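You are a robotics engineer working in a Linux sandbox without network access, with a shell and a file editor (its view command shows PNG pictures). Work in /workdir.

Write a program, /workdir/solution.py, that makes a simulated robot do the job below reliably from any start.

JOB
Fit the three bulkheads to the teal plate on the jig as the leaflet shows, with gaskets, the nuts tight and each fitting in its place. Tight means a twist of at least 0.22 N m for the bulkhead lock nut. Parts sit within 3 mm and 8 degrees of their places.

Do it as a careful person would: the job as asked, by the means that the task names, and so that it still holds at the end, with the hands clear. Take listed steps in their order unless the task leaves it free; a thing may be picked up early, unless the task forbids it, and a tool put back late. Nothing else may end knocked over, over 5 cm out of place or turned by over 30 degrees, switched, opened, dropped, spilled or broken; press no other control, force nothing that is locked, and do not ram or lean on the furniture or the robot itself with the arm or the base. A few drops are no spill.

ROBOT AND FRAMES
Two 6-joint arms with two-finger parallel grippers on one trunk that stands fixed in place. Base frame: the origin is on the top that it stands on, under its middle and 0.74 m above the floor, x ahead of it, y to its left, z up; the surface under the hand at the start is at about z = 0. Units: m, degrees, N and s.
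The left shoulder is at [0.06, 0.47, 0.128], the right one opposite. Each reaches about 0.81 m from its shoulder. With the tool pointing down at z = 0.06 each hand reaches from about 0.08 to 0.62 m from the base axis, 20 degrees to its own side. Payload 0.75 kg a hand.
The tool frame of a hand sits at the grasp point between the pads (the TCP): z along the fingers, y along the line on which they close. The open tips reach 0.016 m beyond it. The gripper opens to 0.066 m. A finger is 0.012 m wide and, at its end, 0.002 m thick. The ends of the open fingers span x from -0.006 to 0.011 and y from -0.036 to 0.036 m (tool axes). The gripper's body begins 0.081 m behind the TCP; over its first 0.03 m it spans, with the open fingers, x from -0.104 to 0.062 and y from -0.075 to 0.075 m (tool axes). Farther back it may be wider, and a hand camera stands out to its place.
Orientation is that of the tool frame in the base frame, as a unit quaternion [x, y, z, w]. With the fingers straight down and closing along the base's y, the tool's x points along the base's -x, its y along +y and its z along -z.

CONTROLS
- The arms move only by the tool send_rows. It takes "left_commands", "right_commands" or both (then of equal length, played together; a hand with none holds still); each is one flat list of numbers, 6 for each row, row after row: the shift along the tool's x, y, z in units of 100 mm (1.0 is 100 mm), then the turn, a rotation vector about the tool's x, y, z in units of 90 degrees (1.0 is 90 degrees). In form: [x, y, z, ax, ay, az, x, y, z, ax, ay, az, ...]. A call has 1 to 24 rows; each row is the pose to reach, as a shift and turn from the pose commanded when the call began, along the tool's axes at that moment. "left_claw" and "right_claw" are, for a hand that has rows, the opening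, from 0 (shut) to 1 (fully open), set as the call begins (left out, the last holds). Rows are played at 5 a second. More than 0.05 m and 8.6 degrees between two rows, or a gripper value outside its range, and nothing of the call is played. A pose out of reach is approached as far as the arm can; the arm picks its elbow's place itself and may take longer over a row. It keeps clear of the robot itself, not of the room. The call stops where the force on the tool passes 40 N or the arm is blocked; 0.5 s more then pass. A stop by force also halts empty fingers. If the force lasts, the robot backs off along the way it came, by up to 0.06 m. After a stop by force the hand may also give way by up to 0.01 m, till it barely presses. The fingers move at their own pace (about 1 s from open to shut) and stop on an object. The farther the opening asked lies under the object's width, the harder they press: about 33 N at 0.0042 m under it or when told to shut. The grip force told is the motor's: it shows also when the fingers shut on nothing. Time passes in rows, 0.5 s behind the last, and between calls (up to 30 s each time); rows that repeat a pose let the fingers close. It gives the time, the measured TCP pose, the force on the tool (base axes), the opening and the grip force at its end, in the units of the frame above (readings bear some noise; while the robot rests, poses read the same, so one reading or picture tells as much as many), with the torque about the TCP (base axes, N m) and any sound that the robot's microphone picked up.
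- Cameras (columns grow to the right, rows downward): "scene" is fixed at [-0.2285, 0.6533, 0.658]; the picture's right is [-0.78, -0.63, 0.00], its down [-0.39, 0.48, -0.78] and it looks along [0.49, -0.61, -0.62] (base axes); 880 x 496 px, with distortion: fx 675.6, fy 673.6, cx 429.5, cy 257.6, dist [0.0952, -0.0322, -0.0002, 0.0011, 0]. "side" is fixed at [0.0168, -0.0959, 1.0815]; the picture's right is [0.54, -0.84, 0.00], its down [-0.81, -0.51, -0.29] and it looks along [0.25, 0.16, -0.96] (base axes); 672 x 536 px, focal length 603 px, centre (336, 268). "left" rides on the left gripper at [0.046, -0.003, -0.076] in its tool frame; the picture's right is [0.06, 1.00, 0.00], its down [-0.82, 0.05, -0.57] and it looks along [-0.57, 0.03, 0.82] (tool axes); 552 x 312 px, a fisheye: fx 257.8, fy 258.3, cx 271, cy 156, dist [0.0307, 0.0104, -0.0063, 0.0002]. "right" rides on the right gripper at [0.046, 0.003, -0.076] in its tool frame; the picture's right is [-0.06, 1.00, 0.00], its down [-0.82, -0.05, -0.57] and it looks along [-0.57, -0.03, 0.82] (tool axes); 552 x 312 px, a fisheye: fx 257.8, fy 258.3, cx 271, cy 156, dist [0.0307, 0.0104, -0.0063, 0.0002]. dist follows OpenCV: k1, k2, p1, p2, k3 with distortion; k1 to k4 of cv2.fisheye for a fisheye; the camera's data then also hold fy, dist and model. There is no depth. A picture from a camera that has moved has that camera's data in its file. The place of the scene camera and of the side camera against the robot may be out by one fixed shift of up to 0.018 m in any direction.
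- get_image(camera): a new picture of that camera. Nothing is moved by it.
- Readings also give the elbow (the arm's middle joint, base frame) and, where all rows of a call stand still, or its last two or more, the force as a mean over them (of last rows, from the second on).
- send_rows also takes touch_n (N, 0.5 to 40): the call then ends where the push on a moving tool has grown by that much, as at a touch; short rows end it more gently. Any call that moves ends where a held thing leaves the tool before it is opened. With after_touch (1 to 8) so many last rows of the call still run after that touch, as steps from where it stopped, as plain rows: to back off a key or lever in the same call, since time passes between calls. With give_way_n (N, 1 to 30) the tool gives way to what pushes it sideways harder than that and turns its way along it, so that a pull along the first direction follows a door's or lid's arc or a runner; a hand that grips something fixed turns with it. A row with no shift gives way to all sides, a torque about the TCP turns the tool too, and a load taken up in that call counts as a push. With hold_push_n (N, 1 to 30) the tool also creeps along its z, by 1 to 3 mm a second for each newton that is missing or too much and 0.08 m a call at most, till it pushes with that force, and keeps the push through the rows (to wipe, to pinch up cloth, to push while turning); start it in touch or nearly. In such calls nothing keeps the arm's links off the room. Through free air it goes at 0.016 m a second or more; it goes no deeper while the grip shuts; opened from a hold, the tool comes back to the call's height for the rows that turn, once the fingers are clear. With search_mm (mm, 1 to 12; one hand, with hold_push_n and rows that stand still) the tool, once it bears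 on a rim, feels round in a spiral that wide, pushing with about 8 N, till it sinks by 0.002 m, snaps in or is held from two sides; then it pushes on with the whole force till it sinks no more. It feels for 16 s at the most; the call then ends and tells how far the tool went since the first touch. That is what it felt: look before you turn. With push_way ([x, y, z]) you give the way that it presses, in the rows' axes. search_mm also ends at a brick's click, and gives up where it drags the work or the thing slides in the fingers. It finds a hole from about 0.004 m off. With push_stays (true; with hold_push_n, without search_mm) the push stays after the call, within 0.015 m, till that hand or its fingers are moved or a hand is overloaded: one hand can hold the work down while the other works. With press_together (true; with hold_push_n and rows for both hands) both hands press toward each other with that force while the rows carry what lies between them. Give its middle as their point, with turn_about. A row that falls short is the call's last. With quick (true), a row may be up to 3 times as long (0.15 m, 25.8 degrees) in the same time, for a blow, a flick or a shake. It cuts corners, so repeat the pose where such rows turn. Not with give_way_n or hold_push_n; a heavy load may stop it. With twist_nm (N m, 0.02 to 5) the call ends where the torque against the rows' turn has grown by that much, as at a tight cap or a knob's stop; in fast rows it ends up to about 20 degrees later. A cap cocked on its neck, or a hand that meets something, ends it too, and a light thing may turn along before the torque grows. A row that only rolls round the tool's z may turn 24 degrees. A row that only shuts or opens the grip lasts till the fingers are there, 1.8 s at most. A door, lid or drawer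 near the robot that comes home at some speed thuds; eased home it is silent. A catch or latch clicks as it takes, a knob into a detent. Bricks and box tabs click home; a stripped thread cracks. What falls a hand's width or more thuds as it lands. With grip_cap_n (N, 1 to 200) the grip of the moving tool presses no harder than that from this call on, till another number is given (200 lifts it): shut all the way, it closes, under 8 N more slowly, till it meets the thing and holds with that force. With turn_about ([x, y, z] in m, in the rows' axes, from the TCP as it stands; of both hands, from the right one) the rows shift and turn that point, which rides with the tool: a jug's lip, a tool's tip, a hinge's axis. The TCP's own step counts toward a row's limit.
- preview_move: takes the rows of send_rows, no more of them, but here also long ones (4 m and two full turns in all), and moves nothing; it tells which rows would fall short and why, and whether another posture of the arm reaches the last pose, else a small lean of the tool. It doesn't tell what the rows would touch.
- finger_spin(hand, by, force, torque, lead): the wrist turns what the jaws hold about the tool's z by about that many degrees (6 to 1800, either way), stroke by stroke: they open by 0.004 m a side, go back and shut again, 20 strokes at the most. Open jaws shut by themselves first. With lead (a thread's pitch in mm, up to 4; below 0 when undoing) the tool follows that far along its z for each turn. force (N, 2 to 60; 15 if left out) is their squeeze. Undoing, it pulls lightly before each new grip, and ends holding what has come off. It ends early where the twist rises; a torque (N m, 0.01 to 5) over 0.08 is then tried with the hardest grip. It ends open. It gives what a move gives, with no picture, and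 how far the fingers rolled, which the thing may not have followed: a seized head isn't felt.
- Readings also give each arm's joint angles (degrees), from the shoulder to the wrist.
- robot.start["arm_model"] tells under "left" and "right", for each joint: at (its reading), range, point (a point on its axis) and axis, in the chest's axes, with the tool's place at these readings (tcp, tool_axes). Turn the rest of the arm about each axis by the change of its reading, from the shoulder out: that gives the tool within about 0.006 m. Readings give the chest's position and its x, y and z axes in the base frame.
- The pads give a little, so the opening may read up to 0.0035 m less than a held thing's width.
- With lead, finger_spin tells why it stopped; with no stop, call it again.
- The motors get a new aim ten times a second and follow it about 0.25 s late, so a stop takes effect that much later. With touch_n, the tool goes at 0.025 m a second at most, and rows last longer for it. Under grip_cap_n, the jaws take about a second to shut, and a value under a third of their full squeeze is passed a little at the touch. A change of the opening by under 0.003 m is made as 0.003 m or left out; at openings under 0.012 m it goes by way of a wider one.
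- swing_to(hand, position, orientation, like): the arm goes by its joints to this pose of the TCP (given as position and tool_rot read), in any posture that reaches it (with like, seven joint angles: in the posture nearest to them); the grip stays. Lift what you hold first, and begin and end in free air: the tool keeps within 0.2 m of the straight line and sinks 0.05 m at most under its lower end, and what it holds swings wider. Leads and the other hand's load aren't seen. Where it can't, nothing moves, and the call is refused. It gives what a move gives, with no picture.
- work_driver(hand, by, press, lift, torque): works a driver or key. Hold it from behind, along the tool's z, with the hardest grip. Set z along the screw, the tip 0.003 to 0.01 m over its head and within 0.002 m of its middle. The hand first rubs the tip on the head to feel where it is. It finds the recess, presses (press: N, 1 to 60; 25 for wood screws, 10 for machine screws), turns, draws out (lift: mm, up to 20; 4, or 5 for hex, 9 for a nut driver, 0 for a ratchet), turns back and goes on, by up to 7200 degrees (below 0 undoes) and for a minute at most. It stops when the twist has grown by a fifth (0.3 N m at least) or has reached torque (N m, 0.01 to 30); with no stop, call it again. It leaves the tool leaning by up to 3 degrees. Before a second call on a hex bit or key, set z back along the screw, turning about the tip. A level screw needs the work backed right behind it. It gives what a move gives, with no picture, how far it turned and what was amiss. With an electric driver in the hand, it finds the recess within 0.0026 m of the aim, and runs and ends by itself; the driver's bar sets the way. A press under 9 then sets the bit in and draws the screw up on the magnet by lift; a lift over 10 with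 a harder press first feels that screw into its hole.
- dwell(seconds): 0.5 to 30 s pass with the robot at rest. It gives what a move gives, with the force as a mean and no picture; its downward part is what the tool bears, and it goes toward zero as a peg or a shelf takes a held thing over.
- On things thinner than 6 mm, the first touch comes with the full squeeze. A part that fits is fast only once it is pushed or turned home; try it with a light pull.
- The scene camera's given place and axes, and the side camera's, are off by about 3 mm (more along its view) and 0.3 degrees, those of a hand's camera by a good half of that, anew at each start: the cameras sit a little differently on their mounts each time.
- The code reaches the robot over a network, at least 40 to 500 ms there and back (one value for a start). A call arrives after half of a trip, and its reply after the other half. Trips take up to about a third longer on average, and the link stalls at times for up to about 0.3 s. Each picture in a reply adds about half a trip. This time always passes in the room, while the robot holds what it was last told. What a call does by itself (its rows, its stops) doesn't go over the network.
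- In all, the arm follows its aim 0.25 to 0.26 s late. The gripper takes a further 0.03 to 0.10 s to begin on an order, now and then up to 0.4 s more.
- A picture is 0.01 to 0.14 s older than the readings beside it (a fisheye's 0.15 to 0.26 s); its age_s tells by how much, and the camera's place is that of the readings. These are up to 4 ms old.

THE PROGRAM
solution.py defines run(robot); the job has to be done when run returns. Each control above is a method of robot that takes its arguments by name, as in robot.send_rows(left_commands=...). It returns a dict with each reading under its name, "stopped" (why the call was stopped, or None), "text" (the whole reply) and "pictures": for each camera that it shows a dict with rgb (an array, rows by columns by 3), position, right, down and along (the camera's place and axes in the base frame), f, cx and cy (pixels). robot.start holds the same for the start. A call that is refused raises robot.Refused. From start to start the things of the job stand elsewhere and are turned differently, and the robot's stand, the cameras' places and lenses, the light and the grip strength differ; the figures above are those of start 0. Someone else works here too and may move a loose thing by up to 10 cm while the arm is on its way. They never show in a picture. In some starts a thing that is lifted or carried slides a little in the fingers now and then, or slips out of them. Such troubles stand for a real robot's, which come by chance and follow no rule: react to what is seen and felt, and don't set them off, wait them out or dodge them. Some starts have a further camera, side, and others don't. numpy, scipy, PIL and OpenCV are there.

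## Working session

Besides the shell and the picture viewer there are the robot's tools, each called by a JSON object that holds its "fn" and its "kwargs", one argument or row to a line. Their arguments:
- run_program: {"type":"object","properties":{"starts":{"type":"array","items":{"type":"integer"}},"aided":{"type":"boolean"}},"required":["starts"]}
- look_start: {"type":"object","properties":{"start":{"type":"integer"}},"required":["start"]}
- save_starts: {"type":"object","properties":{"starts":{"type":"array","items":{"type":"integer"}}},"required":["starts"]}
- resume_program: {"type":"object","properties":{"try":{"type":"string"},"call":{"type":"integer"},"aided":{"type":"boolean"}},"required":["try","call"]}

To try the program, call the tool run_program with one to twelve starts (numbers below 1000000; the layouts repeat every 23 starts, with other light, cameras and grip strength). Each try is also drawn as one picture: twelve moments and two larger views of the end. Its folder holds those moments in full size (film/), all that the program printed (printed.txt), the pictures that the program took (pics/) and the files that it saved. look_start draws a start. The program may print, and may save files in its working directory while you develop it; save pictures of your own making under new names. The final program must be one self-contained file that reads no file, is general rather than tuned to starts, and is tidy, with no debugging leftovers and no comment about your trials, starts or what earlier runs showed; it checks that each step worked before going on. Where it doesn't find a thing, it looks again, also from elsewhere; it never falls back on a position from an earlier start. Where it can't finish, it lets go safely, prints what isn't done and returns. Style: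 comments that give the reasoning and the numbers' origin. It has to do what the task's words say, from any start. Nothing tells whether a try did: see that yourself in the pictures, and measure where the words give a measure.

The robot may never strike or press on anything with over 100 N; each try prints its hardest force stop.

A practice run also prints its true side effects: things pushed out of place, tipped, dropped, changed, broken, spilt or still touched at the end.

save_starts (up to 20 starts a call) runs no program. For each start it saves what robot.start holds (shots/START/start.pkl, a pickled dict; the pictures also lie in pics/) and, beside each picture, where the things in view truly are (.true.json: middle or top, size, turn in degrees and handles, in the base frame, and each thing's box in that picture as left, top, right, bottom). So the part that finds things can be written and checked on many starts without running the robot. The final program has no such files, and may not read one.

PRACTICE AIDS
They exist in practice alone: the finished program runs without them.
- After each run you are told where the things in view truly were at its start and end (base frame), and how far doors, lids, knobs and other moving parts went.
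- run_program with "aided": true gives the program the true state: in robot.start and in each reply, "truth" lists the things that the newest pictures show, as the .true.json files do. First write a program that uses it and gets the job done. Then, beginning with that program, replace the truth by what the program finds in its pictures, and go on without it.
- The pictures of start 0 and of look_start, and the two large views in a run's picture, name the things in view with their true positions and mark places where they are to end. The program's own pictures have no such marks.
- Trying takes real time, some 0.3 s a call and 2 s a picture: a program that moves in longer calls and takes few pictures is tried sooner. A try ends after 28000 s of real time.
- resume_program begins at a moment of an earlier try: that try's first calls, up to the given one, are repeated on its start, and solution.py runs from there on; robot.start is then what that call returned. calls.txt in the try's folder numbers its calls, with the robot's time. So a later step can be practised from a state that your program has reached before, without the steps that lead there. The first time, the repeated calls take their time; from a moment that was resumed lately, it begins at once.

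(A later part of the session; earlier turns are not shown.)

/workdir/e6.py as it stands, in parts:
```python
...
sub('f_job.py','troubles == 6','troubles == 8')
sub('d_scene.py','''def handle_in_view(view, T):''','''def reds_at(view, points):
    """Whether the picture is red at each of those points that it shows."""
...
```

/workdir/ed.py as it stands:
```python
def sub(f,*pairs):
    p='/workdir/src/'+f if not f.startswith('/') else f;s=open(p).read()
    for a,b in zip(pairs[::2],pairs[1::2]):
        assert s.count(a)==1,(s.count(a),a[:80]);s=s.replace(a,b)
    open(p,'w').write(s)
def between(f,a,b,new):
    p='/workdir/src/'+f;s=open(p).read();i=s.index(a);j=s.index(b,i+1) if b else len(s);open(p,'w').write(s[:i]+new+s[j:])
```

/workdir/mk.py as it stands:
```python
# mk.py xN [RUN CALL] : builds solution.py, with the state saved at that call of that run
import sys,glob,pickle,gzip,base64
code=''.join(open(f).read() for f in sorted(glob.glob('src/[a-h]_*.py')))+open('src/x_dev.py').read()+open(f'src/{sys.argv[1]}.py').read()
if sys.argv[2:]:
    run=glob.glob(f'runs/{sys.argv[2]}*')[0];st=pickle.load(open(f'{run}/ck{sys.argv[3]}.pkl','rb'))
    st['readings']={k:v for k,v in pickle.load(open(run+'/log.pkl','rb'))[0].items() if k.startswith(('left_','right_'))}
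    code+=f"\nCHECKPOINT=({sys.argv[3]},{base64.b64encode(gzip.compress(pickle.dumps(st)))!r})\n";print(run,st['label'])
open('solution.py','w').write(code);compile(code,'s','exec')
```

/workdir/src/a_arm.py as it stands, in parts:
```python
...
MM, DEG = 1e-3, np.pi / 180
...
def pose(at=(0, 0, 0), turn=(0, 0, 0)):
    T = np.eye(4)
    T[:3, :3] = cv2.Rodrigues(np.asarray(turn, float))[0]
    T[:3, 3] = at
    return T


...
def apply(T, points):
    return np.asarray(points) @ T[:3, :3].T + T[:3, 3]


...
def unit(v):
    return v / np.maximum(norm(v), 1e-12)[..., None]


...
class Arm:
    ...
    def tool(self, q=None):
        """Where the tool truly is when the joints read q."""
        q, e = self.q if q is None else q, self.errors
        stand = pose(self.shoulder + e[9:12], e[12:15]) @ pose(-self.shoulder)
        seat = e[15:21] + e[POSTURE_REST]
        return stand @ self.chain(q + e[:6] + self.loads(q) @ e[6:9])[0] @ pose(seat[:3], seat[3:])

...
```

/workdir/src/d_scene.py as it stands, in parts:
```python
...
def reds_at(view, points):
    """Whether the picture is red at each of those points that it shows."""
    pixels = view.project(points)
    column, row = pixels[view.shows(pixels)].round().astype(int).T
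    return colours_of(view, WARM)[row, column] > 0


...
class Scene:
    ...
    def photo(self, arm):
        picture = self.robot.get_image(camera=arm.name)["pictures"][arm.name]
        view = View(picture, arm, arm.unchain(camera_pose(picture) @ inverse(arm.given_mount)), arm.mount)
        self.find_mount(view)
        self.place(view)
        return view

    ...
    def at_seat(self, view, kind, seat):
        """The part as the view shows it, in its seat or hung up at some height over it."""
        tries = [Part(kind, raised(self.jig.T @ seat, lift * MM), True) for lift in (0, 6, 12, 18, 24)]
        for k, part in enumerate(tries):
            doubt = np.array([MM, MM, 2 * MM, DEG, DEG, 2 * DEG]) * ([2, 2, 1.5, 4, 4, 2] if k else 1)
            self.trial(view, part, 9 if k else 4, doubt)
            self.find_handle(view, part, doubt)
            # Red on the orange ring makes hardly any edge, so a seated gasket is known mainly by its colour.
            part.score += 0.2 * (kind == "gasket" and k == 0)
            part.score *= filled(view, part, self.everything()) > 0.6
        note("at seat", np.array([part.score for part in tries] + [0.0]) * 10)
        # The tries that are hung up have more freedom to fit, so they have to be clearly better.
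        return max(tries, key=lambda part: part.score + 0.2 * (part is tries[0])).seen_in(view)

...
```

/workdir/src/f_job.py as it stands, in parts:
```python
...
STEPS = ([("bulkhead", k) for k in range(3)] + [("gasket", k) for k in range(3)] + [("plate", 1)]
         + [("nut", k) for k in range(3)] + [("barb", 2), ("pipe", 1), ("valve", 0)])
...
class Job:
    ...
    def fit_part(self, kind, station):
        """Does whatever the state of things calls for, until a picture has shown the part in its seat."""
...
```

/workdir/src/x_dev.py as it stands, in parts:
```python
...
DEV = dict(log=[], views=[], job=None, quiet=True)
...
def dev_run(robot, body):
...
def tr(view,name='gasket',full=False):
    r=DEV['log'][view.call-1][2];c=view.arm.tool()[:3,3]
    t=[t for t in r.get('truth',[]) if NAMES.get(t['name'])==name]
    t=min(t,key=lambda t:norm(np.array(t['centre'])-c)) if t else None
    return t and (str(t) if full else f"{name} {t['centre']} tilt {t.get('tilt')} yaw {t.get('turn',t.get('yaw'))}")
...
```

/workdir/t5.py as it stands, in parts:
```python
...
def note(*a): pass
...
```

```bash
cd /workdir && cat > e7.py <<'EOF'
from ed import *
sub('d_scene.py','''            # Red on the orange ring makes hardly any edge, so a seated gasket is known mainly by its colour.
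            part.score += 0.2 * (kind == "gasket" and k == 0)
''','''            if kind == "gasket" and k == 0:  # red on the orange ring makes hardly any edge, so colour has to tell
                stub = apply(self.jig.T @ seat, np.mgrid[-8:9:4, -8:9:4, 14:25:2].reshape(3, -1).T * MM)
                part.score = (part.score + 0.2) * (reds_at(view, stub).sum() < 2)  # none of it hangs on the stub
''')
EOF
python e7.py; cat src/e_plan.py
```

```text
# ---------------------------------------------------------------- how to take and carry things

# How a kind is held: the height of the fingertips over its underside and its width there (mm),
# the turns (degrees) that look the same in its seat, and how far the hand may lean there.
# Nuts are spun and fittings pushed along the fingers, so for them it may not lean.
Handling = namedtuple("Handling", "tips width symmetry leans")
HANDLING = dict(bulkhead=Handling(13, 27.7, 60, (0, 15, 30)), gasket=Handling(0.5, 7.5, 15, (0, 15, 30)),
                plate=Handling(0, 58, 180, (0, 15, 30, 40)), nut=Handling(6.5, 40, 15, (0,)),
                barb=Handling(50, 17.7, 15, (0,)), pipe=Handling(76, 28.5, 15, (0,)), valve=Handling(69, 29, 360, (0,)))
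FOOT = Handling(15, 20, 15, ())  # a toppled fitting may also be moved by its foot
Plan = namedtuple("Plan", "rating arm grip goal seats")  # the tool in the part's frame, and the part at its goal
WALL = 18 * MM  # from a gasket's middle to the middle of its wall
RAISING = (55, -45, 65, -55, 75)  # leans for standing a part up: the rest of the right angle is the lean of the pick
ROOMY = 12 * MM  # more clearance than this is not worth having


def column(x, y, radius, top):
    """Points on the lid of an upright cylinder."""
    grid = np.mgrid[-radius:radius:0.008, -radius:radius:0.008].reshape(2, -1).T
    return np.insert(grid[norm(grid) < radius] + [x, y], 2, top, 1)


# The trunk's foot and pole, and the arms' feet and waists, as the pictures show them.
ROBOT = np.vstack([column(0, 0, 0.057, 0.04), column(0, 0, 0.04, 0.1), column(-0.02, 0, 0.03, 0.15)]
                  + [column(0.06, y, radius, top) for y in (0.47, -0.47) for radius, top in ((0.1, 0.02), (0.06, 0.15))])


def hand_boxes(gap):
    """Boxes (tool frame; least and greatest x, |y| and z) round the fingers, rail, mount and camera."""
    pad = gap / 2 / MM
    fingers = [[[-1 - 0.34 * up, pad, -200], [10 + 0.21 * up, pad + 2 + 0.4 * up, 16 - low]]
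               for low, up in ((0, 10), (10, 22), (22, 40), (40, 62))]
    return np.array(fingers + [[[-35, 0, -200], [35, 75, -48]], [[-104, 0, -200], [0, 32, -81]], [[0, 0, -200], [62, 24, -60]]]) * MM


def clearance(T, boxes, obstacles):
    """How near the boxes come to an obstacle with the tool at T."""
    near = apply(inverse(T), obstacles[norm(obstacles - apply(T, -0.05 * Z)) < 0.19])
    near[:, 1] = abs(near[:, 1])
    return min(norm(np.maximum(np.maximum(low - near, near - high), 0)).min(initial=1) for low, high in boxes)


def off_the_waist(arm, T):
    """The robot keeps a bar across the fingers about 0.148 m from its waist's axis; so preview_move tells."""
    bar = apply(T, np.linspace([0, -23, -43], [0, 23, -43], 5) * MM) - arm.shoulder * [1, 1, 0] - 41 * MM * Z
    return norm(np.maximum(bar, [-FAR, -FAR, 0])).min() - 0.148


def opening(kind):
    return min(OPEN, (HANDLING[kind].width + (11 if kind == "gasket" else 22)) * MM)


def grips(part, lean):
    """Tool poses in the part's frame that hold it with the fingers leaning so far from its axis."""
    if part.kind == "plate":
        spins = (0, 180)
    elif part.kind == "valve" and upright(part):  # the fingers keep off the handle
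        spins = [side + spin for side in (0, 180) for spin in (0, -15, 15, -30, 30)]
    else:
        spins = range(0, 360, 15)
    # A gasket goes oval between the fingers, so it is taken by its wall, with one finger inside.
    # A nut has to be on the axis that the wrist spins about.
    shifts, heights = dict(gasket=(WALL * Y, -WALL * Y), nut=(TIPS * X,)).get(part.kind, (0,)), [HANDLING[part.kind].tips]
    if not upright(part):  # the fingers cross its axis, nearer to its end, and have to get well past it
        shifts, heights = (6 * MM * Z,), [min(heights[0] + 11, part.height / MM - 6)]
        heights += [FOOT.tips] * (part.kind in FITTINGS and abs(lean) >= 90)
    return [pointing_down(height * MM * Z, spin * DEG, lean * DEG) @ pose(shift - TIPS)
            for spin in spins for shift in shifts for height in heights]


def turned(T, step):
    return [T @ pose(turn=turn * DEG * Z) for turn in range(0, 360, step)]


class Planner:
    """Chooses arms, grips, ways and places that keep the hand clear of everything."""

    def __init__(self, scene):
        self.scene, self.arms = scene, scene.arms
        self.ridge = 0.0  # heading of the ridge that the gaskets lie on
        self.barred = []  # tool poses to which the robot would not go

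    def obstacles(self, but=(), rim=20 * MM):
        """Points on all that is known to stand about. The plate's rest is 20 mm high, the other boards 8."""
        parts = [part for part in [self.scene.jig] + self.scene.built + self.scene.loose if part and part not in but]
        boards = [self.scene.boards(rim)] if rim and self.scene.jig else []
        return np.vstack([ROBOT, self.scene.leaflet] + [part.points() for part in parts] + boards)

    @staticmethod
    def rater(arm, kind, obstacles):
        """A function that rates tool poses: by their clearance, less a little for awkward postures."""
        boxes, known = hand_boxes(opening(kind)), {}
        body = np.array([[x, y, box_[1, 2]] for box_ in boxes[4:] for x in box_[:, 0] for y in (box_[1, 1], -box_[1, 1])])

        def rate(T):
            key = (T + 1e-7).round(4).tobytes()
            if key not in known:
                known[key] = -1
                if arm.reaches(T) and arm.reaches(raised(T, 0.045)) and apply(T, body)[:, 2].min() > 10 * MM:
                    q = arm.unchain(T)
                    room = min(clearance(T, boxes, obstacles), off_the_waist(arm, T), ROOMY)
                    awkward = (q[5] / (150 * DEG)) ** 2 + (q[3] / (60 * DEG)) ** 2 + 1.5 * (norm(arm.wrist(q)) / STEADY) ** 20
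                    known[key] = room / ROOMY - 0.1 * awkward if room > 2 * MM else -1
            return known[key]
        return rate

    def pickups(self, arm, part, lean):
        """Rated grips by which the arm can take the part where it lies."""
        on_board = part.kind in LEVELS and part.T[2, 3] > 10 * MM and not part.perched
        if part.kind == "gasket" and on_board:
            part.T = pose(part.T[:3, 3], self.ridge * Z)
        rim = None if on_board or part.perched else (20 if part.kind == "bulkhead" else 8) * MM
        rate, rated = self.rater(arm, part.kind, self.obstacles([part], rim)), []
        for grip in grips(part, lean):
            T = part.T @ grip
            across_ridge = part.kind != "gasket" or not on_board or abs(grip[1, 1]) > 0.999
            barred = any(norm(twist_between(T, other) / np.repeat([20 * MM, 25 * DEG], 3)) < 1 for other in self.barred)
            if abs(T[2, 1]) < np.sin(12 * DEG) and T[2, 2] < -np.cos(47 * DEG) and across_ridge and not barred and rate(T) > -1:
                rated.append((rate(T) - abs(lean) / 50, grip))
        return sorted(rated, key=lambda entry: -entry[0])

    @staticmethod
    def serves(arm, T):
        """Whether the arm is to work on the jig at T: steadily, or for want of a nearer one."""
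        return arm.reaches(T) and (norm(arm.wrist(arm.unchain(T))) < STEADY or arm.side * T[1, 3] > 0)

    def to_seat(self, arm, part, grips, seat):
        """The ways to set the part into its seat with these rated grips."""
        low = [self.scene.jig] + [other for other in self.scene.built if other.kind not in FITTINGS]
        rate, goals = self.rater(arm, part.kind, self.obstacles([part] + low, None)), turned(seat, HANDLING[part.kind].symmetry)
        return [Plan(rating + rate(goal @ grip), arm, grip, goal, True) for rating, grip in grips for goal in goals
                if -grip[2, 2] > np.cos((max(HANDLING[part.kind].leans) + 14) * DEG) and rate(goal @ grip) > -1
                and self.serves(arm, goal @ grip)]

    def spots(self, part):
        """Bare places on the table, the roomy ones between the arms first."""
        seen, _, bare = self.scene.votes
        obstacles = self.obstacles([part])
        blocked = np.vstack([obstacles[obstacles[:, 2] < 0.1], TOP[(bare < 0.3 * seen) | (seen == 0)]])[:, :2]
        spots = np.mgrid[0.06:0.42:0.015, -0.42:0.43:0.015, 0:1].reshape(3, -1).T
        room = cKDTree(blocked).query(spots[:, :2])[0]
        if part.kind == "plate":  # it is put down across the robot, as it lay
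            room = np.min([cKDTree(blocked).query(spots[:, :2] + [0, y])[0] for y in np.linspace(-0.1, 0.1, 7)], 0) - 5 * MM
        order = np.argsort(0.15 * abs(spots[:, 1]) - np.minimum(room, 0.06))
        return spots[order][room[order] > 33 * MM]

    def to_spot(self, arm, part, grips, seat=None):
        """The ways to stand the part on the first spot where the hand has room and an arm could take it on to the seat."""
        def takes_on(other, spot):
            handling = HANDLING[part.kind]
            start, end = (pointing_down(at + (handling.tips + 40) * MM * Z, -other.side * 80 * DEG, max(handling.leans) * DEG / 2)
                          for at in (spot, seat[:3, 3]))
            return other.reaches(raised(start, 0.04)) and self.serves(other, end)

        rate = self.rater(arm, part.kind, self.obstacles([part]))
        for spot in self.spots(part) if grips else ():
            if norm((spot - arm.shoulder)[:2]) < 0.75 and (seat is None or any(takes_on(other, spot) for other in self.arms)):
                goals = turned(pose(spot, 90 * DEG * Z), 180 if part.kind == "plate" else 30)
                plans = [Plan(rating + rate(goal @ grip), arm, grip, goal, False)
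                         for rating, grip in grips[:6] for goal in goals if rate(goal @ grip) > 0.3]
                if plans:
                    return plans
        return []

    def to_lie(self, arm, part, grips):
        """The ways to lay a toppled part down again so that the arm has room to stand it up."""
        obstacles = self.obstacles([part])
        rate = self.rater(arm, part.kind, obstacles)
        lying = pose(-np.r_[part.centre()[:2], part.points()[:, 2].min()]) @ part.T
        for spot in self.spots(part)[::7] if grips else ():
            plans = []
            for turn in range(0, 360, 30) if 0.2 < norm((spot - arm.shoulder)[:2]) < 0.5 else ():
                laid = Part(part.kind, pose(spot, turn * DEG * Z) @ lying)
                ways = [Plan(rating + rate(laid.T @ grip), arm, grip, laid.T, False) for rating, grip in grips if rate(laid.T @ grip) > 0.3]
                if ways and cKDTree(laid.points()[:, :2]).query(obstacles[:, :2])[0].min() > 25 * MM:
                    plans += ways * any(self.to_spot(arm, laid, self.pickups(arm, laid, lean)) for lean in RAISING[:2])
            if plans:
                return plans
        return []

    def for_loose(self, part, seat):
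        """The best plan to take a part to its seat; else to hand it over or stand it up on the table; else None."""
        plans = [plan for arm in self.arms for lean in (HANDLING[part.kind].leans if upright(part) else ())
                 for plan in self.to_seat(arm, part, self.pickups(arm, part, lean), seat)]
        for onward in (seat, None):
            for lean in (0, 15, -15, 30, -30, -40) if upright(part) else RAISING:
                plans = plans or [plan for arm in self.arms for plan in self.to_spot(arm, part, self.pickups(arm, part, lean), onward)]
        for lean in () if upright(part) else (90, -90, 75, -75, 105, -105):
            plans = plans or [plan for arm in self.arms for plan in self.to_lie(arm, part, self.pickups(arm, part, lean))]
        return max(plans, key=lambda plan: plan.rating, default=None)

    def for_held(self, arm, seat, to_seat=True):
        """The same for a part as it sits in the fingers."""
        part, grips = arm.held, [(0, inverse(arm.hold))]
        plans = to_seat and self.to_seat(arm, part, grips, seat)
        if arm.hold[2, 2] < -np.cos((max(RAISING) + 8) * DEG):
            plans = plans or self.to_spot(arm, part, grips, seat) or self.to_spot(arm, part, grips)
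        plans = plans or self.to_lie(arm, part, grips)
        if not plans and part.kind == "plate":  # on a crowded table only its own rest has room for it
            plans = [Plan(0, arm, inverse(arm.hold), part.origin, False)]
        return max(plans, key=lambda plan: plan.rating, default=None)

    def way(self, arm, T):
        """The lowest route to T that keeps the hand and its load clear, or else the clearest."""
        # A tall fitting that stands loose may have been moved by 0.1 m since it was last seen.
        tall = [column(*part.T[:2, 3], 0.1, part.height)[::3] for part in self.scene.loose if part.kind in FITTINGS and upright(part)]
        boxes, obstacles, rated = hand_boxes(OPEN), np.vstack([self.obstacles()] + tall), []
        load = apply(arm.hold, arm.held.cloud) if arm.held else TIPS[None]
        if arm.held:
            boxes = np.r_[boxes, [[[load[:, 0].min(), 0, -0.2], [load[:, 0].max(), abs(load[:, 1]).max(), load[:, 2].max()]]]]
        for height in np.arange(0.08, 0.32, 0.03):
            for reach in (0.6, 0.42, 0.33):
                route = arm.route(T, height, reach)
                room = min((min(clearance(T, boxes, obstacles), apply(T, load)[:, 2].min()) for T in map(arm.tool, route[1])), default=1)
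                if room > 22 * MM:
                    return route
                rated.append((room, route))
        return max(rated, key=lambda entry: entry[0])[1]
```

```bash
cd /workdir && cat src/a_arm.py
```

```text
from collections import namedtuple

import cv2
import numpy as np
from scipy.linalg import block_diag
from scipy.spatial import cKDTree
from scipy.spatial.transform import Rotation

MM, DEG = 1e-3, np.pi / 180
X, Y, Z = np.eye(3)


class Trouble(Exception):
    """A step did not work out."""


class Stopped(Trouble):
    """The robot ended a move early."""


class Lost(Trouble):
    """A part is no longer where it was, on the table or in the fingers."""

    def __init__(self, part):
        super().__init__(f"lost sight or hold of a {part.kind}")
        self.part = part


# ---------------------------------------------------------------- poses (4 x 4 matrices)

def pose(at=(0, 0, 0), turn=(0, 0, 0)):
    T = np.eye(4)
    T[:3, :3] = cv2.Rodrigues(np.asarray(turn, float))[0]
    T[:3, 3] = at
    return T


def inverse(T):
    return np.linalg.inv(T)


def apply(T, points):
    return np.asarray(points) @ T[:3, :3].T + T[:3, 3]


def nudge(T, twist):
    """T shifted by twist[:3] and turned about its own origin by twist[3:], in the outer axes."""
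    moved = pose(turn=twist[3:]) @ T
    moved[:3, 3] = T[:3, 3] + twist[:3]
    return moved


def twist_between(A, B):
    return np.r_[B[:3, 3] - A[:3, 3], Rotation.from_matrix(B[:3, :3] @ A[:3, :3].T).as_rotvec()]


def lever(offset):
    """Turns the twist of a body into its twist about a point that lies so far from its origin."""
    L = np.eye(6)
    L[:3, 3:] = np.cross(np.eye(3), offset).T
    return L


def raised(T, height):
    return pose(height * Z) @ T


def pointing_down(at, heading=0.0, lean=0.0):
    """Tool pose whose camera looks toward the heading; a lean tips the fingers that way too."""
    return pose(at, heading * Z) @ pose(turn=(np.pi - lean) * Y)


def norm(v):
    return np.linalg.norm(v, axis=-1)


def unit(v):
    return v / np.maximum(norm(v), 1e-12)[..., None]


# ---------------------------------------------------------------- the arms

# Links and joint ranges as in robot.start["arm_model"], the ranges less a few degrees.
UPPER, FOREARM, HAND = np.array([0.05955, 0, 0.3]), 0.3, 0.1997
FLANGE = pose(turn=90 * DEG * Y)
LOWEST, HIGHEST = np.array([[-167, -97, 5, -101, 10, -167], [167, 68, 174, 101, 122, 167]]) * DEG
STRETCH, ROOMY_STRETCH = 0.6, 0.594  # shoulder to wrist at most, and with some to spare; the arm is straight at 0.606
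STEADY = 0.555  # beyond this the hand wobbles by 2 mm and more, as the elbow is nearly straight
OPEN = 66 * MM
STIFFNESS = np.array([240, 240, 240, 30, 30, 30])  # N m a radian, from pushes on the jig
# What the true tool may differ by from the readings (one sigma): joint zeros, sag of the three
# pitch joints, the stand of the arm, the seat of the hand, and a rest that is new in each posture.
ARM_DOUBT = np.r_[np.array([0.7, 0.7, 0.7, 1.5, 1.5, 2.0]) * DEG, [0.4 * DEG] * 3,
                  [1.5 * MM] * 3, [0.15 * DEG] * 3, [1.0 * MM] * 3, [0.2 * DEG] * 3,
                  [0.4 * MM] * 3, [0.08 * DEG] * 3]
POSTURE_REST = slice(21, 27)


class Arm:
    """Kinematics of one arm with their calibration, and moves that allow for joint friction."""

    def __init__(self, robot, name):
        self.robot, self.name = robot, name
        self.side = 1 if name == "left" else -1
        self.shoulder = np.array([0.06, 0.47 * self.side, 0.128])
        self.errors = np.zeros(len(ARM_DOUBT))
        self.extra_lag = np.zeros((2, 6))  # learnt on the spot, for falling and rising angles
        self.held, self.hold, self.grip_gap = None, None, 0  # the part in the fingers, its pose in the tool frame, the gap
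        self.read(robot.start)
        self.aim, self.aim_known = self.q.copy(), False

    def chain(self, q):
        """Pose of the TCP as the robot reckons it at the joint angles q, and its Jacobian."""
        s = self.side
        links = ((-s * Z, q[0], 0 * X), (Y, q[1], UPPER), (Y, q[2] - 90 * DEG, FOREARM * X),
                 (-s * X, q[3], 0 * X), (Y, q[4], HAND * X), (-s * X, q[5], 0 * X))
        T, axes, pivots = pose(self.shoulder), [], []
        for axis, angle, link in links:
            axes.append(T[:3, :3] @ axis)
            pivots.append(T[:3, 3])
            T = T @ pose(turn=axis * angle)
            T[:3, 3] += T[:3, :3] @ link
        return T @ FLANGE, np.c_[np.cross(axes, T[:3, 3] - pivots), axes].T

    def unchain(self, T):
        """The inverse of chain, with the elbow up and the wrist bent down."""
        x, y, h = T[:3, 3] - HAND * T[:3, 2] - self.shoulder
        heading = np.arctan2(y, x)
        upper, fore = self.elbow_angles(np.hypot(x, y), h)
        M = pose(turn=(90 * DEG - upper - fore) * Y) @ pose(turn=-heading * Z) @ T @ FLANGE.T
        s = -self.side
        return np.array([s * heading, upper, fore, s * np.arctan2(M[1, 0], -M[2, 0]),
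                         np.arccos(np.clip(M[0, 0], -1, 1)), s * np.arctan2(M[0, 1], M[0, 2])])

    @staticmethod
    def elbow_angles(out, up):
        """Shoulder and elbow angle that put the wrist so far out and up from the shoulder."""
        d, a, b = np.hypot(out, up), norm(UPPER), FOREARM
        inner = np.arccos(np.clip(np.array([(a * a - b * b + d * d) / a, (b * b - a * a + d * d) / b]) / (2 * d), -1, 1))
        upper = np.arctan2(out, up) - inner[0] - np.arctan2(UPPER[0], UPPER[2])
        return upper, np.arctan2(out, up) + inner[1] - upper

    @staticmethod
    def wrist(q):
        """How far out and up from the shoulder the wrist is."""
        out, _, up = apply(pose(turn=q[1] * Y), UPPER + apply(pose(turn=q[2] * Y), FOREARM * Z))
        return np.array([out, up])

    @staticmethod
    def loads(q):
        """Gravity's moment on shoulder, elbow and wrist pitch, each about 1 when held out level."""
        fore, hand = np.sin(q[1] + q[2]), np.sin(q[1] + q[2] + q[4])
        return np.array([[0, np.sin(q[1] + 0.2) + 0.6 * fore, 0, 0, 0, 0], [0, 0, fore, 0, 0, 0], [0, 0, 0, 0, 2 * hand, 0]]).T

    def tool(self, q=None):
        """Where the tool truly is when the joints read q."""
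        q, e = self.q if q is None else q, self.errors
        stand = pose(self.shoulder + e[9:12], e[12:15]) @ pose(-self.shoulder)
        seat = e[15:21] + e[POSTURE_REST]
        return stand @ self.chain(q + e[:6] + self.loads(q) @ e[6:9])[0] @ pose(seat[:3], seat[3:])

    def sensitivity(self, q):
        """The twist of the true tool for a change of each of the errors."""
        T, J = self.chain(q)
        seat = block_diag(T[:3, :3], T[:3, :3])
        return np.c_[J, J @ self.loads(q), lever(T[:3, 3] - self.shoulder), seat, seat]

    def angles(self, T, rounds=3):
        """The readings at which the tool truly is at T."""
        q = self.unchain(T)
        for _ in range(rounds):
            q = self.unchain(self.chain(q)[0] @ inverse(self.tool(q)) @ T)
        return q

    def reaches(self, T):
        """An empty hand keeps some reach to spare, as a part never sits in it quite as planned."""
        q = self.angles(T, 1)
        spare = 0 if self.held else 1
        return bool(np.all((LOWEST + 3 * DEG * spare < q) & (q < HIGHEST - 3 * DEG * spare))
                    and norm(self.wrist(q)) < (ROOMY_STRETCH if spare else STRETCH) and self.wrist(q)[0] > 0.11)

    def read(self, reply):
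        # The angles come in steps of 0.1 degrees; the position is five times finer and refines them.
        q = np.delete(reply[self.name + "_joint angles"], 2) * DEG
        T, J = self.chain(q)
        self.q = q + np.linalg.pinv(J[:3]) @ (reply[self.name + "_position"] - T[:3, 3])
        self.gap, self.reply = reply[self.name + "_finger_gap"], reply

    def dead_band(self, q):
        """Middle and half width of the lead over a joint within which it stands still.

        Measured by coming to one posture from both sides; the shoulder's grows with the reach."""
        out = self.wrist(q)[0]
        return (np.array([0, 0.22 - 3.35 * out, -0.38, 0, 0, 0]) * DEG,
                np.array([0.17, 0.5 + 1.5 * out, 0.42, 0.19, 0.28, 0.2]) * DEG)

    def play(self, aims, gap=None, **options):
        """Sends joint aims as rows."""
        rows, last = [], self.aim
        for aim in aims:  # rows may be 50 mm and 8.6 degrees apart
            step = twist_between(self.chain(last)[0], self.chain(aim)[0])
            pieces = int(max(norm(step[:3]) / 0.045, norm(step[3:]) / (8 * DEG))) + 1
            rows += list(np.linspace(last, aim, pieces + 1)[1:])
            last = aim
        if gap is not None:
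            options[self.name + "_claw"] = float(np.clip(gap / OPEN, 0, 1))
        for batch in np.array_split(rows, -(-len(rows) // 22)):  # 22 rows stay under half a turn
            start = inverse(self.chain(self.aim)[0])
            steps = [twist_between(np.eye(4), start @ self.chain(q)[0]) for q in batch]
            commands = (np.array(steps) / np.repeat([0.1, 90 * DEG], 3)).ravel().tolist()
            reply = self.robot.send_rows(**{self.name + "_commands": commands}, **options)
            self.aim = batch[-1]
            stopped = reply["stopped"] or "out of reach" in reply["text"]
            self.absorb(reply, stopped)
            if self.held and ("left the tool" in reply["text"] or self.gap < self.grip_gap - 4 * MM):
                part, self.held = self.held, None
                part.T = self.tool() @ self.hold
                raise Lost(part)
            if stopped:
                raise Stopped(f"the {self.name} arm was stopped")

    def absorb(self, reply, aim_lost):
        """Takes a reply in. After a stop the robot aims at its readings, and sags into the dead band."""
        self.read(reply)
        if aim_lost:
            middle, half = self.dead_band(self.q)
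            self.aim, self.aim_known = self.q + np.clip(0, middle - half, middle + half), False

    def follow(self, path, push=0 * Z, **options):
        """Moves along joint angles, leading each joint by its friction and by what a push bends it.

        The last row takes the lead back, or the joints would creep on."""
        aims, last, way = [], self.q, np.zeros(6)
        for q in path:
            way = np.where(abs(q - last) > 1e-5, np.sign(q - last), way)
            middle, half = self.dead_band(q)
            middle += push @ self.chain(q)[1][:3] / STIFFNESS
            aims.append(q + middle + way * (half + np.where(way > 0, self.extra_lag[1], self.extra_lag[0])))
            last = q
        self.play(aims + [aims[-1], last + middle], **options)

    @staticmethod
    def ease(length):
        """Fractions of a way that is so many rows long at full speed, with a soft start and end."""
        t = np.linspace(0, 1, int(1.4 * length) + 2)[1:]
        return 0.2 * t + 0.8 * t * t * (3 - 2 * t)

    def go(self, T, speed=0.03, **options):
        """Straight to the true pose T, at so many metres a row."""
        start = self.tool()
        way = twist_between(start, T)
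        fractions = self.ease(max(norm(way[:3]) / speed, norm(way[3:]) / (8 * DEG)))
        self.follow([self.angles(nudge(start, s * way)) for s in fractions], **options)

    def press(self, T, most):
        """Pushes straight down to T, as hard as it takes, up to so many newtons. Returns the height that is left."""
        force, left = 0, (self.tool() - T)[2, 3]
        while left > 0.8 * MM and force <= most:
            step, before = min(left + 0.5 * MM, 5 * MM), left
            try:
                self.follow([self.angles(raised(T, left - step))], -force * Z)
            except Stopped:  # friction shows as force, so the 40 N stop may come early; it goes no farther then
                return min(left, (self.tool() - T)[2, 3])
            left = (self.tool() - T)[2, 3]
            note("press", force, twist_between(T, self.tool()) / np.repeat([MM, DEG], 3), self.reply[self.name + "_contact_force"])
            force += 5 if before - left < step / 2 else 0
        self.follow([self.q])
        return left

    def feel_in(self, T):
        """Lets the robot feel round for the hole that the held part just misses. Returns the height left to T."""
        try:
            self.play([self.aim] * 2, hold_push_n=6, search_mm=4, push_way=(-self.tool()[2, :3]).tolist())
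        except Stopped:  # which is also how it ends when the part has sunk in
            pass
        self.absorb(self.reply, True)
        return (self.tool() - T)[2, 3]

    def roll(self, angle, pace, gap=None, **options):
        """Turns the last joint alone, clockwise from above, by so much a row. A new gap is waited for.

        Tells whether it got through without a stop."""
        turns = np.r_[np.zeros(0 if gap is None else 3), np.linspace(0, angle, int(abs(angle) / pace) + 2)[1:], angle, angle]
        options[self.name + "_commands"] = np.outer(turns / (90 * DEG), np.eye(6)[5]).ravel().tolist()
        if gap is not None:
            options[self.name + "_claw"] = gap / OPEN
        reply = self.robot.send_rows(**options)
        self.aim = self.aim - self.side * angle * np.eye(6)[5]
        self.absorb(reply, reply["stopped"])
        return not reply["stopped"]

    def twist(self):
        return self.reply[self.name + "_torque"][2]

    def anchor(self):
        """Makes the aim known again: rows are relative to it, but swing_to is absolute."""
        aim = self.q + self.dead_band(self.q)[0]
        T = self.chain(aim)[0]
        self.read(self.robot.swing_to(hand=self.name, position=T[:3, 3].tolist(),
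                                      orientation=Rotation.from_matrix(T[:3, :3]).as_quat().tolist(),
                                      like=np.insert(aim / DEG, 2, 0).tolist()))
        self.aim, self.aim_known = aim, True

    def route(self, T, height, reach):
        """Joint angles to T in three legs: up to the TCP height, in to the reach and round the waist, and down."""
        def polar(q):
            return np.r_[q[0], self.wrist(q), q[3], q[1] + q[2] + q[4], q[5]]

        def joints(p):
            upper, fore = self.elbow_angles(p[1], p[2])
            return np.array([p[0], upper, fore, p[3], p[4] - upper - fore, p[5]])

        def leg(*corners):
            path = []
            for a, b in zip(corners, corners[1:]):
                rows = max(abs(b - a) / [0.035 / a[1], 0.035, 0.035, 6 * DEG, 6 * DEG, 9 * DEG])
                path += [joints(a + s * (b - a)) for s in self.ease(rows)] if rows > 0.03 else []
            return path

        def lifted(p, z):
            return np.r_[p[:2], max(p[2], min(p[2] + height - z, np.sqrt(max(ROOMY_STRETCH ** 2 - p[1] ** 2, 0)))), p[3:]]

        ends = [(polar(self.q), self.tool()[2, 3]), (polar(self.angles(T)), T[2, 3])]
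        ups = [p[2] + max(height - z, 0) for p, z in ends]
        out = min(ends[0][0][1], ends[1][0][1], np.sqrt(ROOMY_STRETCH ** 2 - max(ups) ** 2), reach)
        first, last = (lifted(p, z) for p, z in ends)
        return (leg(ends[0][0], first),
                leg(first, np.r_[first[0], out, max(ups), first[3:]], np.r_[last[0], out, max(ups), last[3:]], last),
                leg(last, ends[1][0]))

    def travel(self, route, **options):
        up, over, down = route
        self.extra_lag[:] = 0
        if up:
            self.follow(up, **options)
        if not self.aim_known:
            self.anchor()
        self.follow(over + down or [self.q], **options)

    def set_gap(self, gap, rows=1, **options):
        self.play([self.aim] * rows, gap, **options)

    def correct(self, T, point, height_too):
        """One fine step toward T, exact for a point of the tool.

        The elbow is left alone, as it sticks most: waist and wrist pitch steer sideways, the
        shoulder sets the height and the last joint the heading."""
        now = self.tool()
        way = twist_between(now @ pose(point), T @ pose(point))
        J = lever(now[:3, :3] @ point) @ self.chain(self.q)[1]
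        joints, axes = ([0, 4, 5, 1], [0, 1, 5, 2]) if height_too else ([0, 4, 5], [0, 1, 5])
        step = np.zeros(6)
        step[joints] = np.linalg.solve(J[np.ix_(axes, joints)], way[axes])
        step[abs(step) < np.array([0.012, 0, 0, 0, 0.03, 0.2]) * DEG] = 0
        self.step(step)

    def step(self, step):
        goal = self.q + step
        self.follow([self.q + s * step for s in self.ease(abs(step).max() / DEG)])
        for j in np.nonzero(step)[0]:
            lag = self.extra_lag[int(step[j] > 0)]
            lag[j] = np.clip(lag[j] + 0.6 * np.sign(step[j]) * (goal - self.q)[j], -0.3 * DEG, 0.4 * DEG)

    def settle(self, T, point=0 * Z, within=0.5 * MM, height_within=1.5 * MM):
        """Brings a point of the tool to where it is in the pose T, as near as a dozen steps get it."""
        for _ in range(12):
            way = twist_between(self.tool() @ pose(point), T @ pose(point))
            if norm(way[3:5]) > 1.1 * DEG or norm(way[:2]) > 4 * MM or abs(way[2]) > max(3 * MM, height_within):
                self.step(self.angles(T) - self.q)
            elif norm(way[:2]) > within or abs(way[2]) > height_within or abs(way[5]) > 0.5 * DEG:
                self.correct(T, point, abs(way[2]) > 0.7 * height_within)
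            else:
                return
```

```bash
cd /workdir && cat > src/x18.py <<'EOF'
# gaskets only, each off by 1.6 mm in a set direction of the tool
OFF=[0*X];DIRS=[180,135,225,90,270,0]
_over=Job.over;_line=Job.line_up
def line_up(self,arm,seat):
    a=DIRS.pop(0)*DEG;T=_over(self,arm,seat,54);OFF[0]=1.6*MM*unit(T[:3,:3]@np.array([np.cos(a),np.sin(a),0])*[1,1,0]);_line(self,arm,seat);note('offset',OFF[0]@arm.tool()[:3,:3]*1e3)
Job.over=lambda s,*a:pose(OFF[0])@_over(s,*a);Job.line_up=line_up
_hang=Job.hang_gasket
def hang(self,arm,seat):
    _hang(self,arm,seat);self.scene.photo(arm);note('HUNG',tr(DEV['views'][-1],'gasket'))
Job.hang_gasket=hang
def body(job):
    for kind,k in STEPS[len(job.scene.built):6]:
        job.fit_part(kind,k);note('TRUE',tr(DEV['views'][-1],kind))
def run(robot): dev_run(robot,body)
EOF
python mk.py x18 028_start10 163
```

```text
runs/028_start10 ('gasket', 1)
```

{"fn": "resume_program", "kwargs": {
  "try": "028_start10",
  "call": 163,
  "aided": true
}}

```text
start 10: the program ran to its end; ended at 1098 s after 467 calls; force stops 0; side effects: bh gasket is still touched; picture: runs/033_start10/film.png
truly, at the start (base frame, m): bulkhead plate middle [0.26, 0.283, 0.024], turned -84.0 degrees; small bulkhead middle [0.056, 0.186, 0.016], turned 102.0 degrees; bulkhead gasket middle [0.357, 0.049, 0.019], turned -93.0 degrees; small bulkhead middle [0.108, 0.299, 0.016], turned -106.0 degrees; bulkhead gasket middle [0.353, -0.02, 0.019], turned -93.0 degrees; small bulkhead middle [0.49, 0.204, 0.016], turned -140.0 degrees; bulkhead gasket middle [0.349, -0.09, 0.019], turned -93.0 degrees; drain valve middle [0.36, -0.365, 0.044], turned 177.0 degrees; overflow pipe middle [0.363, -0.175, 0.048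], turned -86.0 degrees; return barb middle [0.036, -0.312, 0.037], turned 98.0 degrees; bulkhead lock nut middle [0.047, -0.163, 0.008], turned 174.0 degrees; bulkhead lock nut middle [0.152, -0.245, 0.008], turned 4.0 degrees; bulkhead lock nut middle [0.366, -0.27, 0.008], turned -168.0 degrees; fitting board middle [0.275, -0.33, 0.014], turned -90.0 degrees; gasket board middle [0.353, -0.02, 0.009], turned -93.0 degrees; bulkhead leaflet middle [0.568, -0.075, 0.133], turned -99.0 degrees
truly, at the end (base frame, m): bulkhead plate middle [0.26, 0.283, 0.024], turned -84.0 degrees; small bulkhead middle [0.208, -0.134, 0.034], turned 90.0 degrees; bulkhead gasket middle [0.207, 0.035, 0.028], turned -86.0 degrees; small bulkhead middle [0.207, 0.035, 0.034], turned -90.0 degrees; bulkhead gasket middle [0.208, -0.048, 0.046], turned -104.0 degrees; small bulkhead middle [0.208, -0.05, 0.034], turned 150.0 degrees; bulkhead gasket middle [0.1, 0.051, 0.033], turned 160.0 degrees; drain valve middle [0.36, -0.365, 0.044], turned 177.0 degrees; overflow pipe middle [0.363, -0.175, 0.048], turned -86.0 degrees; return barb middle [0.036, -0.312, 0.037], turned 98.0 degrees; bulkhead lock nut middle [0.047, -0.163, 0.008], turned 174.0 degrees; bulkhead lock nut middle [0.152, -0.245, 0.008], turned 4.0 degrees; bulkhead lock nut middle [0.366, -0.27, 0.008], turned -168.0 degrees; gasket board middle [0.353, -0.02, 0.009], turned -93.0 degrees; plate rest middle [0.26, 0.283, 0.01], turned -84.0 degrees; fitting board middle [0.275, -0.33, 0.014], turned -90.0 degrees
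 in dev_run
    try: body(job)
         ~~~~^^^^^
  File "solution.py", line 1961, in body
    job.fit_part(kind,k);note('TRUE',tr(DEV['views'][-1],kind))
    ~~~~~~~~~~~~^^^^^^^^
  File "solution.py", line 1920, in fit_part
    checkpoint(self,a);note('==',*a);return _fit_part(self,*a)
                                            ~~~~~~~~~^^^^^^^^^
  File "solution.py", line 1843, in fit_part
    raise Trouble(f"the {kind} could not be fitted")
<run_path>.Trouble: the gasket could not be fitted
```

```bash
cd /workdir && grep -v " press \| line up\| calibrated" runs/033_start10/notes.txt | cut -c1-200 | head -70
```

```text
#163 p-1 == gasket 1
#163 p-1 take gasket right True 1.92 [0.353 -0.029 0.017] h85/l0 [0.207 -0.055 0.026] h74/l0
#168 p0 closely ('gasket', np.float64(0.71)) [-3.5 4.4 0.0]
#170 p1 closely ('gasket', np.float64(0.65)) [-0.209 0.061 0.047]
#174 p1 gripped gasket 6.80 24.10 [-0.2 -1.0 -0.4]
#176 p2 hold 0.29 0.86 [0.6 -0.1 0.2 0.0 -0.8 0.0]
#189 p5 offset [-1.6 -0.0 -0.0]
#194 p5 tipped [0.0 -1.0 0.0] [1.1 2.0 2.4 0.5 -0.2 -0.1]
#197 p6 HUNG gasket [0.209, -0.046, 0.046] tilt 37 yaw -103.0
#206 p6 pushed 0 False 22.77
#209 p7 at seat [0.0 0.0 0.0 0.0 0.0 0.0]
#209 p7 placed gasket 0.00 [0.5 -0.2 0.7 0.0 -0.0 -0.0]
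#211 p8 at seat [0.0 0.0 7.4 6.8 2.7 0.0]
#211 p8 placed gasket 0.74 [-0.0 1.2 18.5 -30.1 4.0 0.6]
#211 p8 take gasket right False 1.94 [0.347 -0.095 0.017] h85/l0 [0.105 0.045 0.000] h30/l0
#214 p9 closely ('gasket', np.float64(0.65)) [-0.1 -2.9 0.1]
#216 p10 closely ('gasket', np.float64(0.66)) [-0.058 -0.669 0.161]
#219 p10 gripped gasket 6.80 23.90 [0.1 0.3 -0.3]
#221 p11 hold 0.21 0.89 [0.9 -0.1 0.5 -0.1 -0.1 -0.0]
#221 p11 to spot [0.105 0.045 0.000] h30/l0
#229 p12 set down 1.28
#231 p12 take gasket left False 2.00 [0.105 0.045 0.000] h-75/l0 [0.105 0.045 0.000] h-75/l0
#237 p13 closely ('gasket', np.float64(0.95)) [1.4 0.8 0.0]
#239 p14 closely ('gasket', np.float64(0.88)) [-0.008 0.332 0.012]
#242 p14 gripped gasket 6.40 23.60 [-0.8 -0.1 -0.7]
#244 p15 hold 0.58 0.95 [0.2 0.4 0.1 0.1 -0.2 0.0]
#244 p15 to spot [0.105 0.045 0.000] h-75/l0
#252 p16 set down -0.38
#254 p16 take gasket left False 2.00 [0.105 0.045 0.000] h-75/l0 [0.105 0.045 0.000] h-75/l0
#257 p17 closely ('gasket', np.float64(0.95)) [-0.8 -0.3 0.0]
#259 p18 closely ('gasket', np.float64(0.91)) [0.193 0.334 0.023]
#264 p18 gripped gasket 6.40 24.20 [-0.4 -0.1 -0.4]
#266 p19 hold 0.41 0.92 [0.5 0.3 0.5 0.1 -0.5 0.0]
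#266 p19 to spot [0.105 0.045 0.000] h-75/l0
#274 p20 set down -0.40
#276 p20 take gasket left False 2.00 [0.105 0.045 0.000] h-90/l0 [0.105 0.045 0.000] h-90/l0
#279 p21 closely ('gasket', np.float64(0.95)) [-1.2 -0.7 0.0]
#281 p22 closely ('gasket', np.float64(0.9)) [0.0 0.0 0.0]
#284 p22 gripped gasket 6.80 24.00 [0.1 0.2 -0.3]
#286 p23 hold 0.30 0.95 [0.7 0.1 0.2 0.2 -0.1 0.0]
#286 p23 to spot [0.105 0.045 0.000] h-90/l0
#294 p24 set down 0.10
#296 p24 take gasket left False 2.00 [0.105 0.045 0.000] h-90/l0 [0.105 0.045 0.000] h-90/l0
#299 p25 closely ('gasket', np.float64(0.93)) [-1.3 -0.9 0.0]
#301 p26 closely ('gasket', np.float64(0.89)) [-0.264 0.211 -0.016]
#304 p26 gripped gasket 6.80 23.80 [-1.1 -0.5 -0.6]
#306 p27 hold 0.35 0.96 [-0.5 0.1 -0.2 0.1 0.0 -0.0]
#306 p27 to spot [0.105 0.045 0.000] h-90/l0
#314 p28 set down 0.02
#316 p28 take gasket left False 2.00 [0.105 0.045 0.000] h-90/l0 [0.105 0.045 0.000] h-90/l0
#319 p29 closely ('gasket', np.float64(0.93)) [-1.6 0.0 0.0]
#321 p30 closely ('gasket', np.float64(0.9)) [0.047 -0.069 -0.024]
#325 p30 gripped gasket 6.80 23.70 [0.1 -0.2 -0.5]
#327 p31 hold 0.22 0.92 [1.0 0.2 0.0 0.2 -0.5 0.0]
#327 p31 to spot [0.105 0.045 0.000] h-90/l1
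#335 p32 set down 0.19
#337 p32 take gasket left False 2.00 [0.105 0.045 0.000] h-90/l0 [0.105 0.045 0.000] h-90/l0
#340 p33 closely ('gasket', np.float64(0.92)) [-1.0 -1.7 0.0]
#342 p34 closely ('gasket', np.float64(0.89)) [-0.128 0.071 -0.002]
#347 p34 gripped gasket 6.40 23.90 [0.285 -0.010 0.185]
#349 p35 hold 0.24 0.95 [1.4 0.4 0.0 0.1 -0.6 0.0]
#349 p35 to spot [0.105 0.045 0.000] h-90/l1
#357 p36 set down 0.32
#359 p36 take gasket left False 2.00 [0.105 0.045 0.000] h-90/l0 [0.105 0.045 0.000] h-90/l0
#362 p37 closely ('gasket', np.float64(0.93)) [-0.5 -1.5 0.0]
#364 p38 closely ('gasket', np.float64(0.92)) [-0.066 0.229 0.023]
#367 p38 gripped gasket 6.40 23.90 [-0.4 0.2 -0.4]
#369 p39 hold 0.44 0.96 [0.5 0.4 0.0 0.1 -0.4 0.0]
#369 p39 to spot [0.105 0.045 0.000] h-90/l0
#377 p40 set down 0.50
```

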